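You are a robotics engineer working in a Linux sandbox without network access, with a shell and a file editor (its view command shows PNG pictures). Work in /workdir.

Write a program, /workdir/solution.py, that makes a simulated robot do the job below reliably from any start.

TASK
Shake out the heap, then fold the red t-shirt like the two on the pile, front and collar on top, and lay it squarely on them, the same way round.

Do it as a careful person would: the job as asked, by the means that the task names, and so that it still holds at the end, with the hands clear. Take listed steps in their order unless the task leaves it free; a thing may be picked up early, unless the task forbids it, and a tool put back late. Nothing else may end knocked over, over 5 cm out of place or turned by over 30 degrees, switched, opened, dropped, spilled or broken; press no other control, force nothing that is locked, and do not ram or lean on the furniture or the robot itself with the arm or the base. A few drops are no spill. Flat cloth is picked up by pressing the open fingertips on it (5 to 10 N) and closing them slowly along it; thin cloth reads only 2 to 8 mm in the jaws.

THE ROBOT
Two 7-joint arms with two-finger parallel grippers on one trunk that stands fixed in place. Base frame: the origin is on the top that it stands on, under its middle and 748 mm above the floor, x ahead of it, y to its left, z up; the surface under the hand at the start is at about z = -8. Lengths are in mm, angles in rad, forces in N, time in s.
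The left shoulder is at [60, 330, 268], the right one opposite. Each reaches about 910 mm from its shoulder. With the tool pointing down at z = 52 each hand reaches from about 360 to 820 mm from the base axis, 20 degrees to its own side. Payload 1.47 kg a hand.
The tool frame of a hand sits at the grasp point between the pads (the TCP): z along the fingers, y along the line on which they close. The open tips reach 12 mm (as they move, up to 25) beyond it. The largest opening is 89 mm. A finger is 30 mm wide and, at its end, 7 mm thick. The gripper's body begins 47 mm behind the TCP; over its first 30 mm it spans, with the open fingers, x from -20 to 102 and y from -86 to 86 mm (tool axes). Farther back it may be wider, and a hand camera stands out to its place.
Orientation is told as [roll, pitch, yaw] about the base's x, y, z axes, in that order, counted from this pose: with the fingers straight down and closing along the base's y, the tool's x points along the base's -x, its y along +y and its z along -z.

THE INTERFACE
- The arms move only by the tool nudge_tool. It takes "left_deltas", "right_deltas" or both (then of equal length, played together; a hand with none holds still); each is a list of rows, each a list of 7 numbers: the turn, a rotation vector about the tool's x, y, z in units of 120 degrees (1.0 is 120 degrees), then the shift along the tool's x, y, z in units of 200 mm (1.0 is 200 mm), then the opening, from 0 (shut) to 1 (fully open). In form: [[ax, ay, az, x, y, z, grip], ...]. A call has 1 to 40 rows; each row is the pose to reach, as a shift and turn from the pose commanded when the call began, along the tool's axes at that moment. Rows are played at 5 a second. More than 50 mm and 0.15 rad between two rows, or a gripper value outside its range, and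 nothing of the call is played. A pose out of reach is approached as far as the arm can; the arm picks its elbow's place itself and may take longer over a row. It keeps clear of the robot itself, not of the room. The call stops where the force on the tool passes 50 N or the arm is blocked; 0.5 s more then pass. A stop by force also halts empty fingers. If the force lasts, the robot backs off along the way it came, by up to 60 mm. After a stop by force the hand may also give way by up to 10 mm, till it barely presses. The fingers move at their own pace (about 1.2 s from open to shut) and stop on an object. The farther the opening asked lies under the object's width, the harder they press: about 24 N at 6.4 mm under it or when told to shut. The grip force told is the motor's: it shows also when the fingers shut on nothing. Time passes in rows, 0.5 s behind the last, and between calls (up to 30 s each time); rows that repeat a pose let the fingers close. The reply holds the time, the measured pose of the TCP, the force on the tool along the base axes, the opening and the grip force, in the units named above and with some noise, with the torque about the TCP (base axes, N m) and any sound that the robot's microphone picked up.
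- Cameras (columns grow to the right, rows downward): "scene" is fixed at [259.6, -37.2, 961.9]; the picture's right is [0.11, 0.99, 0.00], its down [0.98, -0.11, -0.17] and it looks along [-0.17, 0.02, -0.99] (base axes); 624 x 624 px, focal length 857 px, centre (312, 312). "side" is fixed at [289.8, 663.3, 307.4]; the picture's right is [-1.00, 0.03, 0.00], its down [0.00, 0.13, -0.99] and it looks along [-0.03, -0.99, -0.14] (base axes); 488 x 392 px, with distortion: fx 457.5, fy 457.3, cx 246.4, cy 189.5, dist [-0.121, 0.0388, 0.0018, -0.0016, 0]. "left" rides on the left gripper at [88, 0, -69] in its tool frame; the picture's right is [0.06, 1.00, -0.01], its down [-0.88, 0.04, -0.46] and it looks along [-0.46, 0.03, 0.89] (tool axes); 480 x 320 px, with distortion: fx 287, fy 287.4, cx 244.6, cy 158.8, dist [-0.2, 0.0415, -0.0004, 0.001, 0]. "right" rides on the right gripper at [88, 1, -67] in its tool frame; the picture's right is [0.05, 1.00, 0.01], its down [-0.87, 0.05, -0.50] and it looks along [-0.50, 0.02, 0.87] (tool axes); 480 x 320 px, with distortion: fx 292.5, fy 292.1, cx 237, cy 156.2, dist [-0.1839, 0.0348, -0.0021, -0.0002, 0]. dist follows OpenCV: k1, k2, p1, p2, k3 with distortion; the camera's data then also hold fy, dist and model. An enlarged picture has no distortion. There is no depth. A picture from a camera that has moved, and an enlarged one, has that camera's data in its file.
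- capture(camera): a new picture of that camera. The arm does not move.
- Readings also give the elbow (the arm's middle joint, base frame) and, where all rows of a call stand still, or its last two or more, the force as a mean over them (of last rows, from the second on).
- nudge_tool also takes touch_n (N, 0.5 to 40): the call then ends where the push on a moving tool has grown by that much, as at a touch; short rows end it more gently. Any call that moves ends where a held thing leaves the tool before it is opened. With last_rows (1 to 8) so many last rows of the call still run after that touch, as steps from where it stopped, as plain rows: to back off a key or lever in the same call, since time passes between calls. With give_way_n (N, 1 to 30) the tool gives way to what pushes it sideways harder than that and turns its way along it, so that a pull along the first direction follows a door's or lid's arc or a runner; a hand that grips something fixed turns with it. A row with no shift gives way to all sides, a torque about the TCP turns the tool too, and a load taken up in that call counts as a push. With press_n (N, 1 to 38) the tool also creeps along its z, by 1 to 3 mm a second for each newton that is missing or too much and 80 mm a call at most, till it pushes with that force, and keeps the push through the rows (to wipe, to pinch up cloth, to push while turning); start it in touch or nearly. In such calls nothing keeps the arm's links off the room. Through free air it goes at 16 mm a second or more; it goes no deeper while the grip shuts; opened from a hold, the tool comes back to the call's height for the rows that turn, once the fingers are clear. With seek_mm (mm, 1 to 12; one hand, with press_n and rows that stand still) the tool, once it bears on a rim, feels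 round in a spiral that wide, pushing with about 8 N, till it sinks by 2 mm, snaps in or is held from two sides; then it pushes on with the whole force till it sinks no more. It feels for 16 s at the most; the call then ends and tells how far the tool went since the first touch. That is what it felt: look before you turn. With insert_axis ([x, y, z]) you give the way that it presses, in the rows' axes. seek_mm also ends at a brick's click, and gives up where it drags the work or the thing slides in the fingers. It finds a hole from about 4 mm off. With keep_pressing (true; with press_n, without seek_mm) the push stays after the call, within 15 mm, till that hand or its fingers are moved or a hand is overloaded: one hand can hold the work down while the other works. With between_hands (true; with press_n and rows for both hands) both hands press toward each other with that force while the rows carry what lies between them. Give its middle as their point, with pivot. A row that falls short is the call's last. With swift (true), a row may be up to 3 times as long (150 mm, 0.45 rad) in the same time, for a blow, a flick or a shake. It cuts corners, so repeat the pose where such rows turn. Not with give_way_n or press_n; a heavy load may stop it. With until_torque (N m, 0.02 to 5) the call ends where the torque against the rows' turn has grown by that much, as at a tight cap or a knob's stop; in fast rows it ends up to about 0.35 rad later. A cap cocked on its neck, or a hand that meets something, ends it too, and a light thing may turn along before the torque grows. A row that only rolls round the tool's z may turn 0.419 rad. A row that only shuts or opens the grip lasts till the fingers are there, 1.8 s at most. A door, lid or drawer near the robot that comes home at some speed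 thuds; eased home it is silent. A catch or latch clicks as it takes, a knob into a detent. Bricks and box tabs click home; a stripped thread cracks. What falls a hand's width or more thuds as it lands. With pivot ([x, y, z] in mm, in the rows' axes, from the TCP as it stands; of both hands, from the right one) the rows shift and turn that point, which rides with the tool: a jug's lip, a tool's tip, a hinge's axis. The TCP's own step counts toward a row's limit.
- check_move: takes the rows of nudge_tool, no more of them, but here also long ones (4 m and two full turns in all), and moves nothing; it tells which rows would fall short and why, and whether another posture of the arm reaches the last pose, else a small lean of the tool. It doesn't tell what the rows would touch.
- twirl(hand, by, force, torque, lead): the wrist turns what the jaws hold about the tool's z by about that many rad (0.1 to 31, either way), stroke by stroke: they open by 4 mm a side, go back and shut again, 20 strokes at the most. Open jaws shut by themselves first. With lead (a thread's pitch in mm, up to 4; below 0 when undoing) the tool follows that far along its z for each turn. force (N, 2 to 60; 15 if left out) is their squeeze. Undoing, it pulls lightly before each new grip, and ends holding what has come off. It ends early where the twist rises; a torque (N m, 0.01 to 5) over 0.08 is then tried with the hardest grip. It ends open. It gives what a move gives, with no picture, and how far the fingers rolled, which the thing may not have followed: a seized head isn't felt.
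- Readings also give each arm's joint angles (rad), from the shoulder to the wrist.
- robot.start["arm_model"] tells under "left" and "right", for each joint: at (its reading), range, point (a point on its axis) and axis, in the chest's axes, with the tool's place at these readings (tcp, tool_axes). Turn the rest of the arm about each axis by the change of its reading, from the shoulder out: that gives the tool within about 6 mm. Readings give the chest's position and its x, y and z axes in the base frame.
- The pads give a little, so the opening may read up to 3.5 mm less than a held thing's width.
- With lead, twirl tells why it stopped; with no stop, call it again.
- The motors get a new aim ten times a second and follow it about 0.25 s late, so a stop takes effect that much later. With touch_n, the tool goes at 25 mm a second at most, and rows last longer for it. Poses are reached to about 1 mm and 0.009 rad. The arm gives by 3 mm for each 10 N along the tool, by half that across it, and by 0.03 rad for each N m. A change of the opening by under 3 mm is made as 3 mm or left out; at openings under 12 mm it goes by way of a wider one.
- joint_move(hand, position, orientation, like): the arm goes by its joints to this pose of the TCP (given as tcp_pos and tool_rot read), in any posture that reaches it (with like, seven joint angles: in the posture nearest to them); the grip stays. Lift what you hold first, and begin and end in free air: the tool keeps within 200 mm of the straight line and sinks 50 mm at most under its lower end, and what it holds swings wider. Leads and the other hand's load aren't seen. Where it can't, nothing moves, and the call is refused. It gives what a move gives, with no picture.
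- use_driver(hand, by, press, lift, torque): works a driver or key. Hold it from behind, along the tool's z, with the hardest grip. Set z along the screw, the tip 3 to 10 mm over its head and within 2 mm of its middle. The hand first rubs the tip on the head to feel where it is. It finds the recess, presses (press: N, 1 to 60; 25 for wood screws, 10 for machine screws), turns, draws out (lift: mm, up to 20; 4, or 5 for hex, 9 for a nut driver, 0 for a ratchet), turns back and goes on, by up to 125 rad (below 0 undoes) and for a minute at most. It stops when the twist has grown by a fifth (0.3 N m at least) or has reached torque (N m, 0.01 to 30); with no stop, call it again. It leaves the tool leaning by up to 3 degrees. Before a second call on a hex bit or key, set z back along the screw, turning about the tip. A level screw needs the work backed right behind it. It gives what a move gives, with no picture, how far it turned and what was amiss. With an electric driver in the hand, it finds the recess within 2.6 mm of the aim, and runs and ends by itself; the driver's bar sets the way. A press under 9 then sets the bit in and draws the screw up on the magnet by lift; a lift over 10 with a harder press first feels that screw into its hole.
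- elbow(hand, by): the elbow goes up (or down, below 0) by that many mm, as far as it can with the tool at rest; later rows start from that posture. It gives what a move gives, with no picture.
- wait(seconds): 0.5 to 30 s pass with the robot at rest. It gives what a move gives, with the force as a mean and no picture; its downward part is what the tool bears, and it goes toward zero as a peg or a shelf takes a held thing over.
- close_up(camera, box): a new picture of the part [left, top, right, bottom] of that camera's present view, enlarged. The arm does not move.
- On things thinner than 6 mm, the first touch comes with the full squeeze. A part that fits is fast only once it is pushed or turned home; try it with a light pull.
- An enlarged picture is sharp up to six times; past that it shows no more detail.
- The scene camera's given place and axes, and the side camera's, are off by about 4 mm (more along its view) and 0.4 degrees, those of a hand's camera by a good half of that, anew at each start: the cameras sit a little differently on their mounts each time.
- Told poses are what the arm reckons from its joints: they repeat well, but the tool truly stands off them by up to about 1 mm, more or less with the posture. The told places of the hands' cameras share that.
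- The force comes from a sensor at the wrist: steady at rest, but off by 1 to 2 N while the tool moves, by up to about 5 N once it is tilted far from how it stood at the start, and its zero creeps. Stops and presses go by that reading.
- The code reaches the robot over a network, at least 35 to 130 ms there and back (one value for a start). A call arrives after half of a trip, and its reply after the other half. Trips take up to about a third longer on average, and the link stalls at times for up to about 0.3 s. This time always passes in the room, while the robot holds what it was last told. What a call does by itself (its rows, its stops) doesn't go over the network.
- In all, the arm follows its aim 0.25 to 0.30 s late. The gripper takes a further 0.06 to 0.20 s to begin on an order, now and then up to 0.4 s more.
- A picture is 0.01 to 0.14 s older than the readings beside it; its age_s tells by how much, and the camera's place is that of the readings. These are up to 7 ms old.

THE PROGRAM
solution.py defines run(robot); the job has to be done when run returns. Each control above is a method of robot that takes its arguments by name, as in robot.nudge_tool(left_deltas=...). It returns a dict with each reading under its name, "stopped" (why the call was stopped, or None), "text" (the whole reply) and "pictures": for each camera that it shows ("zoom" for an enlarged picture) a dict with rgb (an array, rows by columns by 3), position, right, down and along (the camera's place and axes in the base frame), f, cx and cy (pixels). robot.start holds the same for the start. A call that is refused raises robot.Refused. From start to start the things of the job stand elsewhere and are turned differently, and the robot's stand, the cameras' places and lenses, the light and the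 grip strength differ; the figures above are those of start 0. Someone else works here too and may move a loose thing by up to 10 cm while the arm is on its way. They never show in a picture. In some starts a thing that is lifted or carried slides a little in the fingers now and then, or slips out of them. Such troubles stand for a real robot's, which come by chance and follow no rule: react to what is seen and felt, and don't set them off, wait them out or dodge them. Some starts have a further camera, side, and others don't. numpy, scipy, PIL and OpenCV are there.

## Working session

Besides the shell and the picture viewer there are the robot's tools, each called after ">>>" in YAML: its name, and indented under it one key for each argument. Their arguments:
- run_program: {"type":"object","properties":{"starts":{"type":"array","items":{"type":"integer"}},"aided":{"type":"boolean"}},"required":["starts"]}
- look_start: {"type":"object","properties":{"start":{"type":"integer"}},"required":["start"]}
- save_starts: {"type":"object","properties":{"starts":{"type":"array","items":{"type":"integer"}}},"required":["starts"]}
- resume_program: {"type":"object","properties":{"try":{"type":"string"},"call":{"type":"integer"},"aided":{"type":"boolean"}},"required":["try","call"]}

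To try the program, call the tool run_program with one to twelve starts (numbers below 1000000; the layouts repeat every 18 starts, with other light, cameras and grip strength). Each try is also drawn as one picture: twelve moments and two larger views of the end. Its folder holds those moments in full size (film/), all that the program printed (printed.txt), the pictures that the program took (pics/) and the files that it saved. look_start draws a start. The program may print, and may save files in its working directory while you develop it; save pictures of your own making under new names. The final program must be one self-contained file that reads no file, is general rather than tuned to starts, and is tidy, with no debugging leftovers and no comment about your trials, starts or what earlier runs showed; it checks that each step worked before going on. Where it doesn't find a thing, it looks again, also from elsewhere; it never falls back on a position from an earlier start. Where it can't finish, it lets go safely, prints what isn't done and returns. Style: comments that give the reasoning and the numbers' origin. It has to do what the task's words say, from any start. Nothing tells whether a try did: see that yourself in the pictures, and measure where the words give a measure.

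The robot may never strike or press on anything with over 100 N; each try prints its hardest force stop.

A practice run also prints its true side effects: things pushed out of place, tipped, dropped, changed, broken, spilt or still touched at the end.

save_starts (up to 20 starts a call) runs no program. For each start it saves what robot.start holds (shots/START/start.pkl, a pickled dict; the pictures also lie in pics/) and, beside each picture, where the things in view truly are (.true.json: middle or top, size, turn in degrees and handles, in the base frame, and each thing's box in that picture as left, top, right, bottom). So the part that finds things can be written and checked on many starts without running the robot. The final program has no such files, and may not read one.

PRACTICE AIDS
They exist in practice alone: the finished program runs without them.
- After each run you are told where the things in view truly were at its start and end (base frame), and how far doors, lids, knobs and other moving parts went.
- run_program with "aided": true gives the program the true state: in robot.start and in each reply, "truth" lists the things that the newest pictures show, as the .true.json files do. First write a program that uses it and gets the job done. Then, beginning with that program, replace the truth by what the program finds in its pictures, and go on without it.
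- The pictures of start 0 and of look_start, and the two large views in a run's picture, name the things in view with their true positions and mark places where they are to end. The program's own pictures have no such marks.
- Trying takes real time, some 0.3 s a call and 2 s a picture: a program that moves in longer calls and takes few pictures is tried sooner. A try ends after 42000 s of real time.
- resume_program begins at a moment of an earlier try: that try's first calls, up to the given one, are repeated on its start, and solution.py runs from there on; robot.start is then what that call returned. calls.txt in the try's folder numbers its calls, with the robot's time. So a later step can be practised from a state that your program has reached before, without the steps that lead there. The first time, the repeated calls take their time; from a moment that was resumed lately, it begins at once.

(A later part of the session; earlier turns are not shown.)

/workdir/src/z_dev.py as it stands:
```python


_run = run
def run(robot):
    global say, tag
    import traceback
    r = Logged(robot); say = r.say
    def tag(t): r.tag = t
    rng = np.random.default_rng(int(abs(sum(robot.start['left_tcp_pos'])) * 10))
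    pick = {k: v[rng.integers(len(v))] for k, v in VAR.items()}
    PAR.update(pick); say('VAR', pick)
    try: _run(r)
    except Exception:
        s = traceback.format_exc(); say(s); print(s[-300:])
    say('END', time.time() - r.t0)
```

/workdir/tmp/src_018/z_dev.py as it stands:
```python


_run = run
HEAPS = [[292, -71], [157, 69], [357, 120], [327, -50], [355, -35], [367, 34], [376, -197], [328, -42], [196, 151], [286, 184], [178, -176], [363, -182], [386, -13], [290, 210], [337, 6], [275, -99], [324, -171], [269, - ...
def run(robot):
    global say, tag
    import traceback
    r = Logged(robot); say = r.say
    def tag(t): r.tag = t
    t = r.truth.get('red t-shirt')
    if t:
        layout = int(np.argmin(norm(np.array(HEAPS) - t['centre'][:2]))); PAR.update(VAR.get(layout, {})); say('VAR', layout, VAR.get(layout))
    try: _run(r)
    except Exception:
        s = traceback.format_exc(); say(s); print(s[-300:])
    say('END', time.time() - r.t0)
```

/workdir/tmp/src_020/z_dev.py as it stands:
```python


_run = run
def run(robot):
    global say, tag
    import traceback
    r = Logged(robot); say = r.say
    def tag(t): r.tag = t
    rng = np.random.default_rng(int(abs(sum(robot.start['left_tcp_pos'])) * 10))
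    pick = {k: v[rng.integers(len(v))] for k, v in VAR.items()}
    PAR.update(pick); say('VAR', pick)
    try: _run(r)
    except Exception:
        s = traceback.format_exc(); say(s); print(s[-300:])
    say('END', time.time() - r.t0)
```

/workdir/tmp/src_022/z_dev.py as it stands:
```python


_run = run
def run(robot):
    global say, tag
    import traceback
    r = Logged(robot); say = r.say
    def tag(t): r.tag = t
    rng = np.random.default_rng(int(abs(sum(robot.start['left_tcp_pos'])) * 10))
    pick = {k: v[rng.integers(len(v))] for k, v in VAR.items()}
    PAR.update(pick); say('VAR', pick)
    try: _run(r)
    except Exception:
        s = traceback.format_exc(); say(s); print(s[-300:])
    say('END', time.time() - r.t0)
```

>>> run_program:
  starts: [5,23,41,59,77,95,113,131,149,167,311,347]
  aided: true

```text
start 5: the program ran to its end; ended at 62 s after 35 calls; force stops 0; side effects: ts pile was pushed out of place; picture: runs/025_start5/film.png
truly, at the start (base frame, mm): red t-shirt middle [367.0, 34.0, 31.0], its own corners (two of the hem, then the upper outer ends) [[289.0, 52.0, 1.0], [361.0, 39.0, 1.0], [385.0, -75.0, 0.0], [336.0, 123.0, 0.0]], the middle of its top edge [440.0, -13.0, 5.0], 21% lying open; folded yellow t-shirt middle [419.0, 327.0, 29.0]; folded blue t-shirt middle [428.0, 329.0, 9.0]; red banana plug middle [352.0, -314.0, 5.0], turned -99.0 degrees; red patch lead middle [234.0, -328.0, 2.0]; red banana plug middle [302.0, -393.0, 5.0], turned -100.0 degrees; blue banana plug middle [330.0, -478.0, 5.0], turned -96.0 degrees
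truly, at the end (base frame, mm): red t-shirt middle [367.0, 34.0, 31.0], its own corners (two of the hem, then the upper outer ends) [[289.0, 52.0, 1.0], [361.0, 39.0, 1.0], [385.0, -75.0, 0.0], [336.0, 123.0, 0.0]], the middle of its top edge [440.0, -13.0, 5.0], 21% lying open; folded yellow t-shirt middle [293.0, 398.0, 26.0]; folded blue t-shirt middle [306.0, 398.0, 8.0]; blue patch lead middle [228.0, -497.0, 2.0]; red banana plug middle [302.0, -393.0, 5.0], turned -100.0 degrees; red patch lead middle [234.0, -328.0, 2.0]
truly, parts that move: door bolt slides from 0 (shut) to 40 (open) mm: 0 at the start, 0 to 0 on the way, 0 at the end
10 45 14 0 went 142 -7 -8

start 23: the program ran to its end; ended at 61 s after 35 calls; force stops 0; side effects: ts pile was pushed out of place; picture: runs/025_start23/film.png
truly, at the start (base frame, mm): red t-shirt middle [367.0, 34.0, 31.0], its own corners (two of the hem, then the upper outer ends) [[289.0, 52.0, 1.0], [361.0, 39.0, 1.0], [385.0, -75.0, 0.0], [336.0, 123.0, 0.0]], the middle of its top edge [440.0, -13.0, 5.0], 21% lying open; folded yellow t-shirt middle [419.0, 327.0, 29.0]; folded blue t-shirt middle [428.0, 329.0, 9.0]; red banana plug middle [352.0, -314.0, 5.0], turned -99.0 degrees; red patch lead middle [234.0, -328.0, 2.0]; red banana plug middle [302.0, -393.0, 5.0], turned -100.0 degrees
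truly, at the end (base frame, mm): red t-shirt middle [367.0, 34.0, 31.0], its own corners (two of the hem, then the upper outer ends) [[289.0, 52.0, 1.0], [361.0, 39.0, 1.0], [385.0, -75.0, 0.0], [336.0, 123.0, 0.0]], the middle of its top edge [440.0, -13.0, 5.0], 21% lying open; folded yellow t-shirt middle [296.0, 400.0, 27.0]; folded blue t-shirt middle [307.0, 400.0, 8.0]; blue patch lead middle [228.0, -497.0, 2.0]; blue banana plug middle [323.0, -536.0, 5.0], turned -96.0 degrees; blue banana plug middle [330.0, -478.0, 5.0], turned -96.0 degrees; red banana plug middle [302.0, -393.0, 5.0], turned -100.0 degrees; red patch lead middle [234.0, -328.0, 2.0]
10 0 14 0 went 145 -5 -8

start 41: the program ran to its end; ended at 61 s after 35 calls; force stops 0; side effects: ts pile was pushed out of place; picture: runs/025_start41/film.png
truly, at the start (base frame, mm): red t-shirt middle [367.0, 34.0, 31.0], its own corners (two of the hem, then the upper outer ends) [[289.0, 52.0, 1.0], [361.0, 39.0, 1.0], [385.0, -75.0, 0.0], [336.0, 123.0, 0.0]], the middle of its top edge [440.0, -12.0, 5.0], 21% lying open; red banana plug middle [352.0, -314.0, 5.0], turned -99.0 degrees; folded yellow t-shirt middle [419.0, 327.0, 29.0]; red banana plug middle [302.0, -393.0, 5.0], turned -100.0 degrees; folded blue t-shirt middle [427.0, 329.0, 9.0]; red patch lead middle [234.0, -328.0, 2.0]; blue banana plug middle [330.0, -478.0, 5.0], turned -96.0 degrees; blue banana plug middle [324.0, -536.0, 5.0], turned -96.0 degrees
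truly, at the end (base frame, mm): red t-shirt middle [367.0, 34.0, 31.0], its own corners (two of the hem, then the upper outer ends) [[289.0, 52.0, 1.0], [361.0, 39.0, 1.0], [385.0, -75.0, 0.0], [336.0, 123.0, 0.0]], the middle of its top edge [440.0, -12.0, 5.0], 21% lying open; folded yellow t-shirt middle [296.0, 400.0, 27.0]; folded blue t-shirt middle [305.0, 402.0, 8.0]; blue patch lead middle [228.0, -497.0, 2.0]; blue banana plug middle [324.0, -536.0, 5.0], turned -96.0 degrees; blue banana plug middle [330.0, -478.0, 5.0], turned -96.0 degrees; red banana plug middle [302.0, -393.0, 5.0], turned -100.0 degrees; red patch lead middle [234.0, -328.0, 2.0]
10 -35 14 0 went 144 -5 -6

start 59: the program ran to its end; ended at 62 s after 34 calls; force stops 0; side effects: ts pile was pushed out of place; picture: runs/025_start59/film.png
truly, at the start (base frame, mm): red t-shirt middle [367.0, 34.0, 31.0], its own corners (two of the hem, then the upper outer ends) [[289.0, 52.0, 1.0], [361.0, 39.0, 1.0], [385.0, -75.0, 0.0], [336.0, 123.0, 0.0]], the middle of its top edge [440.0, -13.0, 5.0], 21% lying open; folded yellow t-shirt middle [419.0, 327.0, 29.0]; folded blue t-shirt middle [428.0, 329.0, 9.0]; red banana plug middle [352.0, -314.0, 5.0], turned -99.0 degrees; red patch lead middle [234.0, -328.0, 2.0]; red banana plug middle [302.0, -393.0, 5.0], turned -100.0 degrees; blue banana plug middle [330.0, -478.0, 5.0], turned -96.0 degrees
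truly, at the end (base frame, mm): red t-shirt middle [367.0, 34.0, 31.0], its own corners (two of the hem, then the upper outer ends) [[289.0, 52.0, 1.0], [361.0, 39.0, 1.0], [385.0, -75.0, 0.0], [336.0, 123.0, 0.0]], the middle of its top edge [440.0, -13.0, 5.0], 21% lying open; folded yellow t-shirt middle [301.0, 400.0, 27.0]; folded blue t-shirt middle [317.0, 397.0, 8.0]; blue patch lead middle [228.0, -497.0, 2.0]; red banana plug middle [302.0, -393.0, 5.0], turned -100.0 degrees; red patch lead middle [234.0, -328.0, 2.0]
20 0 14 0 went 150 -3 -1

start 77: the program ran to its end; ended at 63 s after 34 calls; force stops 0; side effects: ts pile was pushed out of place; picture: runs/025_start77/film.png
truly, at the start (base frame, mm): red t-shirt middle [367.0, 34.0, 31.0], its own corners (two of the hem, then the upper outer ends) [[289.0, 52.0, 1.0], [361.0, 39.0, 1.0], [385.0, -75.0, 0.0], [336.0, 123.0, 0.0]], the middle of its top edge [440.0, -12.0, 5.0], 21% lying open; folded yellow t-shirt middle [419.0, 327.0, 29.0]; folded blue t-shirt middle [427.0, 329.0, 9.0]; red banana plug middle [352.0, -314.0, 5.0], turned -99.0 degrees; red patch lead middle [234.0, -328.0, 2.0]; blue banana plug middle [330.0, -478.0, 5.0], turned -96.0 degrees
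truly, at the end (base frame, mm): red t-shirt middle [367.0, 34.0, 31.0], its own corners (two of the hem, then the upper outer ends) [[289.0, 52.0, 1.0], [361.0, 39.0, 1.0], [385.0, -75.0, 0.0], [336.0, 123.0, 0.0]], the middle of its top edge [440.0, -12.0, 5.0], 21% lying open; folded yellow t-shirt middle [315.0, 388.0, 26.0]; blue patch lead middle [228.0, -497.0, 2.0]; folded blue t-shirt middle [336.0, 384.0, 8.0]; red banana plug middle [302.0, -393.0, 5.0], turned -100.0 degrees; red patch lead middle [234.0, -328.0, 2.0]
truly, parts that move: door bolt slides from 0 (shut) to 40 (open) mm: 0 at the start, 0 to 0 on the way, 0 at the end
20 45 14 0 went 150 -3 0

start 95: the program ran to its end; ended at 61 s after 36 calls; force stops 0; side effects: ts pile was pushed out of place; picture: runs/025_start95/film.png
truly, at the start (base frame, mm): red t-shirt middle [367.0, 34.0, 31.0], its own corners (two of the hem, then the upper outer ends) [[289.0, 52.0, 1.0], [361.0, 39.0, 1.0], [385.0, -75.0, 0.0], [336.0, 123.0, 0.0]], the middle of its top edge [440.0, -12.0, 5.0], 21% lying open; folded yellow t-shirt middle [419.0, 327.0, 29.0]; folded blue t-shirt middle [427.0, 329.0, 9.0]; red banana plug middle [352.0, -314.0, 5.0], turned -99.0 degrees; red banana plug middle [302.0, -393.0, 5.0], turned -100.0 degrees; red patch lead middle [234.0, -328.0, 2.0]; blue banana plug middle [330.0, -478.0, 5.0], turned -96.0 degrees
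truly, at the end (base frame, mm): red t-shirt middle [367.0, 34.0, 31.0], its own corners (two of the hem, then the upper outer ends) [[289.0, 52.0, 1.0], [361.0, 39.0, 1.0], [385.0, -75.0, 0.0], [336.0, 123.0, 0.0]], the middle of its top edge [440.0, -12.0, 5.0], 21% lying open; folded yellow t-shirt middle [297.0, 399.0, 27.0]; folded blue t-shirt middle [308.0, 400.0, 8.0]; blue patch lead middle [228.0, -497.0, 2.0]; red banana plug middle [302.0, -393.0, 5.0], turned -100.0 degrees; red patch lead middle [234.0, -328.0, 2.0]
10 0 45 0 went 141 -5 -9

start 113: the program ran to its end; ended at 63 s after 35 calls; force stops 0; side effects: ts pile was pushed out of place; picture: runs/025_start113/film.png
truly, at the start (base frame, mm): red t-shirt middle [367.0, 34.0, 31.0], its own corners (two of the hem, then the upper outer ends) [[289.0, 52.0, 1.0], [361.0, 39.0, 1.0], [385.0, -75.0, 0.0], [336.0, 123.0, 0.0]], the middle of its top edge [440.0, -13.0, 5.0], 21% lying open; folded yellow t-shirt middle [419.0, 327.0, 29.0]; red banana plug middle [352.0, -314.0, 5.0], turned -99.0 degrees; folded blue t-shirt middle [428.0, 329.0, 9.0]; red patch lead middle [234.0, -328.0, 2.0]; red banana plug middle [302.0, -393.0, 5.0], turned -100.0 degrees
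truly, at the end (base frame, mm): red t-shirt middle [367.0, 34.0, 31.0], its own corners (two of the hem, then the upper outer ends) [[289.0, 52.0, 1.0], [361.0, 39.0, 1.0], [385.0, -75.0, 0.0], [336.0, 123.0, 0.0]], the middle of its top edge [440.0, -13.0, 5.0], 21% lying open; folded yellow t-shirt middle [303.0, 398.0, 27.0]; folded blue t-shirt middle [317.0, 395.0, 8.0]; blue patch lead middle [228.0, -497.0, 2.0]; blue banana plug middle [323.0, -536.0, 5.0], turned -96.0 degrees; blue banana plug middle [330.0, -478.0, 5.0], turned -96.0 degrees; red banana plug middle [302.0, -393.0, 5.0], turned -100.0 degrees; red patch lead middle [234.0, -328.0, 2.0]
20 0 45 0 went 150 -3 -1

start 131: the program ran to its end; ended at 60 s after 33 calls; force stops 0; side effects: ts pile was pushed out of place; picture: runs/025_start131/film.png
truly, at the start (base frame, mm): red t-shirt middle [367.0, 34.0, 31.0], its own corners (two of the hem, then the upper outer ends) [[289.0, 52.0, 1.0], [361.0, 39.0, 1.0], [385.0, -75.0, 0.0], [336.0, 123.0, 0.0]], the middle of its top edge [440.0, -12.0, 5.0], 21% lying open; folded yellow t-shirt middle [419.0, 327.0, 29.0]; folded blue t-shirt middle [427.0, 329.0, 9.0]; red banana plug middle [352.0, -314.0, 5.0], turned -99.0 degrees; red patch lead middle [234.0, -328.0, 2.0]; red banana plug middle [302.0, -393.0, 5.0], turned -100.0 degrees; blue banana plug middle [330.0, -478.0, 5.0], turned -96.0 degrees
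truly, at the end (base frame, mm): red t-shirt middle [367.0, 34.0, 31.0], its own corners (two of the hem, then the upper outer ends) [[289.0, 52.0, 1.0], [361.0, 39.0, 1.0], [385.0, -75.0, 0.0], [336.0, 123.0, 0.0]], the middle of its top edge [440.0, -12.0, 5.0], 21% lying open; folded yellow t-shirt middle [314.0, 388.0, 27.0]; blue patch lead middle [228.0, -497.0, 2.0]; folded blue t-shirt middle [324.0, 390.0, 8.0]; red banana plug middle [302.0, -393.0, 5.0], turned -100.0 degrees; red patch lead middle [234.0, -328.0, 2.0]
5 0 45 0 went 122 -4 -5

start 149: the program ran to its end; ended at 58 s after 33 calls; force stops 0; side effects: ts pile was pushed out of place; picture: runs/025_start149/film.png
truly, at the start (base frame, mm): red t-shirt middle [367.0, 34.0, 31.0], its own corners (two of the hem, then the upper outer ends) [[289.0, 52.0, 1.0], [361.0, 39.0, 1.0], [385.0, -75.0, 0.0], [336.0, 123.0, 0.0]], the middle of its top edge [440.0, -13.0, 5.0], 21% lying open; red banana plug middle [352.0, -314.0, 5.0], turned -99.0 degrees; folded yellow t-shirt middle [419.0, 327.0, 29.0]; folded blue t-shirt middle [428.0, 329.0, 9.0]; red patch lead middle [234.0, -328.0, 2.0]; red banana plug middle [302.0, -393.0, 5.0], turned -100.0 degrees
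truly, at the end (base frame, mm): red t-shirt middle [367.0, 34.0, 31.0], its own corners (two of the hem, then the upper outer ends) [[289.0, 52.0, 1.0], [361.0, 39.0, 1.0], [385.0, -75.0, 0.0], [336.0, 123.0, 0.0]], the middle of its top edge [440.0, -13.0, 5.0], 21% lying open; folded yellow t-shirt middle [297.0, 397.0, 26.0]; blue patch lead middle [228.0, -497.0, 2.0]; folded blue t-shirt middle [312.0, 395.0, 8.0]; red banana plug middle [302.0, -393.0, 5.0], turned -100.0 degrees; red patch lead middle [234.0, -328.0, 2.0]
10 70 14 0 went 138 -4 -1

start 167: the program ran to its end; ended at 63 s after 35 calls; force stops 0; side effects: ts pile was pushed out of place; picture: runs/025_start167/film.png
truly, at the start (base frame, mm): red t-shirt middle [367.0, 34.0, 31.0], its own corners (two of the hem, then the upper outer ends) [[289.0, 52.0, 1.0], [361.0, 39.0, 1.0], [385.0, -75.0, 0.0], [336.0, 123.0, 0.0]], the middle of its top edge [440.0, -12.0, 5.0], 21% lying open; folded yellow t-shirt middle [419.0, 327.0, 29.0]; folded blue t-shirt middle [427.0, 329.0, 9.0]; red banana plug middle [352.0, -314.0, 5.0], turned -99.0 degrees; red banana plug middle [302.0, -393.0, 5.0], turned -100.0 degrees; red patch lead middle [234.0, -328.0, 2.0]; blue banana plug middle [330.0, -478.0, 5.0], turned -96.0 degrees; blue banana plug middle [324.0, -536.0, 5.0], turned -96.0 degrees
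truly, at the end (base frame, mm): red t-shirt middle [367.0, 34.0, 31.0], its own corners (two of the hem, then the upper outer ends) [[289.0, 52.0, 1.0], [361.0, 39.0, 1.0], [385.0, -75.0, 0.0], [336.0, 123.0, 0.0]], the middle of its top edge [440.0, -12.0, 5.0], 21% lying open; folded yellow t-shirt middle [300.0, 400.0, 27.0]; blue patch lead middle [228.0, -497.0, 2.0]; folded blue t-shirt middle [313.0, 399.0, 8.0]; blue banana plug middle [324.0, -536.0, 5.0], turned -96.0 degrees; blue banana plug middle [330.0, -478.0, 5.0], turned -96.0 degrees; red banana plug middle [302.0, -393.0, 5.0], turned -100.0 degrees; red patch lead middle [234.0, -328.0, 2.0]
10 0 14 1 went 140 -4 -8

start 311: the program ran to its end; ended at 60 s after 34 calls; force stops 0; side effects: ts pile was pushed out of place; picture: runs/025_start311/film.png
truly, at the start (base frame, mm): red t-shirt middle [367.0, 34.0, 31.0], its own corners (two of the hem, then the upper outer ends) [[289.0, 52.0, 1.0], [361.0, 39.0, 1.0], [385.0, -75.0, 0.0], [336.0, 123.0, 0.0]], the middle of its top edge [440.0, -12.0, 5.0], 21% lying open; red banana plug middle [352.0, -314.0, 5.0], turned -99.0 degrees; red banana plug middle [302.0, -393.0, 5.0], turned -100.0 degrees; red patch lead middle [234.0, -328.0, 2.0]; folded yellow t-shirt middle [419.0, 327.0, 29.0]; blue banana plug middle [330.0, -478.0, 5.0], turned -96.0 degrees; folded blue t-shirt middle [427.0, 329.0, 9.0]; blue banana plug middle [324.0, -536.0, 5.0], turned -96.0 degrees; blue patch lead middle [228.0, -497.0, 2.0]
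truly, at the end (base frame, mm): red t-shirt middle [367.0, 34.0, 31.0], its own corners (two of the hem, then the upper outer ends) [[289.0, 52.0, 1.0], [361.0, 39.0, 1.0], [385.0, -75.0, 0.0], [336.0, 123.0, 0.0]], the middle of its top edge [440.0, -12.0, 5.0], 21% lying open; folded yellow t-shirt middle [282.0, 413.0, 26.0]; folded blue t-shirt middle [308.0, 409.0, 8.0]; blue patch lead middle [228.0, -497.0, 2.0]; blue banana plug middle [324.0, -536.0, 5.0], turned -96.0 degrees; blue banana plug middle [330.0, -478.0, 5.0], turned -96.0 degrees; red banana plug middle [302.0, -393.0, 5.0], turned -100.0 degrees; red patch lead middle [234.0, -328.0, 2.0]
20 20 45 1 went 165 -4 -28

start 347: the program ran to its end; ended at 58 s after 34 calls; force stops 0; side effects: ts pile was pushed out of place; ts pile was pushed out of place; picture: runs/025_start347/film.png
truly, at the start (base frame, mm): red t-shirt middle [367.0, 34.0, 31.0], its own corners (two of the hem, then the upper outer ends) [[289.0, 52.0, 1.0], [361.0, 39.0, 1.0], [385.0, -75.0, 0.0], [336.0, 123.0, 0.0]], the middle of its top edge [440.0, -13.0, 5.0], 21% lying open; red banana plug middle [352.0, -314.0, 5.0], turned -99.0 degrees; folded yellow t-shirt middle [419.0, 327.0, 29.0]; red patch lead middle [234.0, -328.0, 2.0]; folded blue t-shirt middle [428.0, 329.0, 9.0]; red banana plug middle [302.0, -393.0, 5.0], turned -100.0 degrees
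truly, at the end (base frame, mm): red t-shirt middle [367.0, 34.0, 31.0], its own corners (two of the hem, then the upper outer ends) [[289.0, 52.0, 1.0], [361.0, 39.0, 1.0], [385.0, -75.0, 0.0], [336.0, 123.0, 0.0]], the middle of its top edge [440.0, -13.0, 5.0], 21% lying open; folded yellow t-shirt middle [300.0, 392.0, 25.0]; blue patch lead middle [228.0, -497.0, 2.0]; blue banana plug middle [323.0, -536.0, 5.0], turned -96.0 degrees; blue banana plug middle [330.0, -478.0, 5.0], turned -96.0 degrees; folded blue t-shirt middle [314.0, 392.0, 8.0]; red banana plug middle [302.0, -393.0, 5.0], turned -100.0 degrees; red patch lead middle [234.0, -328.0, 2.0]
32 20 25 0 went 150 -3 0
```

```bash
cd /workdir && wc -l src/*.py && cat build.sh
```

```text
    85 src/a_head.py
   416 src/b_see.py
   450 src/c_arm.py
   432 src/d_plan.py
   672 src/e_job.py
    15 src/z_dev.py
  2070 total
#!/bin/bash
# ./build.sh -> final ; ./build.sh dev [extra.py] -> with log
cd /workdir
(cat src/[a-e]_*.py; echo; echo 'def say(*a): pass'; echo 'tag = say') > parts.py
if [ "$1" = dev ]; then cat src/[a-e]_*.py $2 devlog.py src/z_dev.py > solution.py
else cat src/[a-e]_*.py | grep -v '#D$' > solution.py; fi
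python3 -m py_compile solution.py && wc -l solution.py
```

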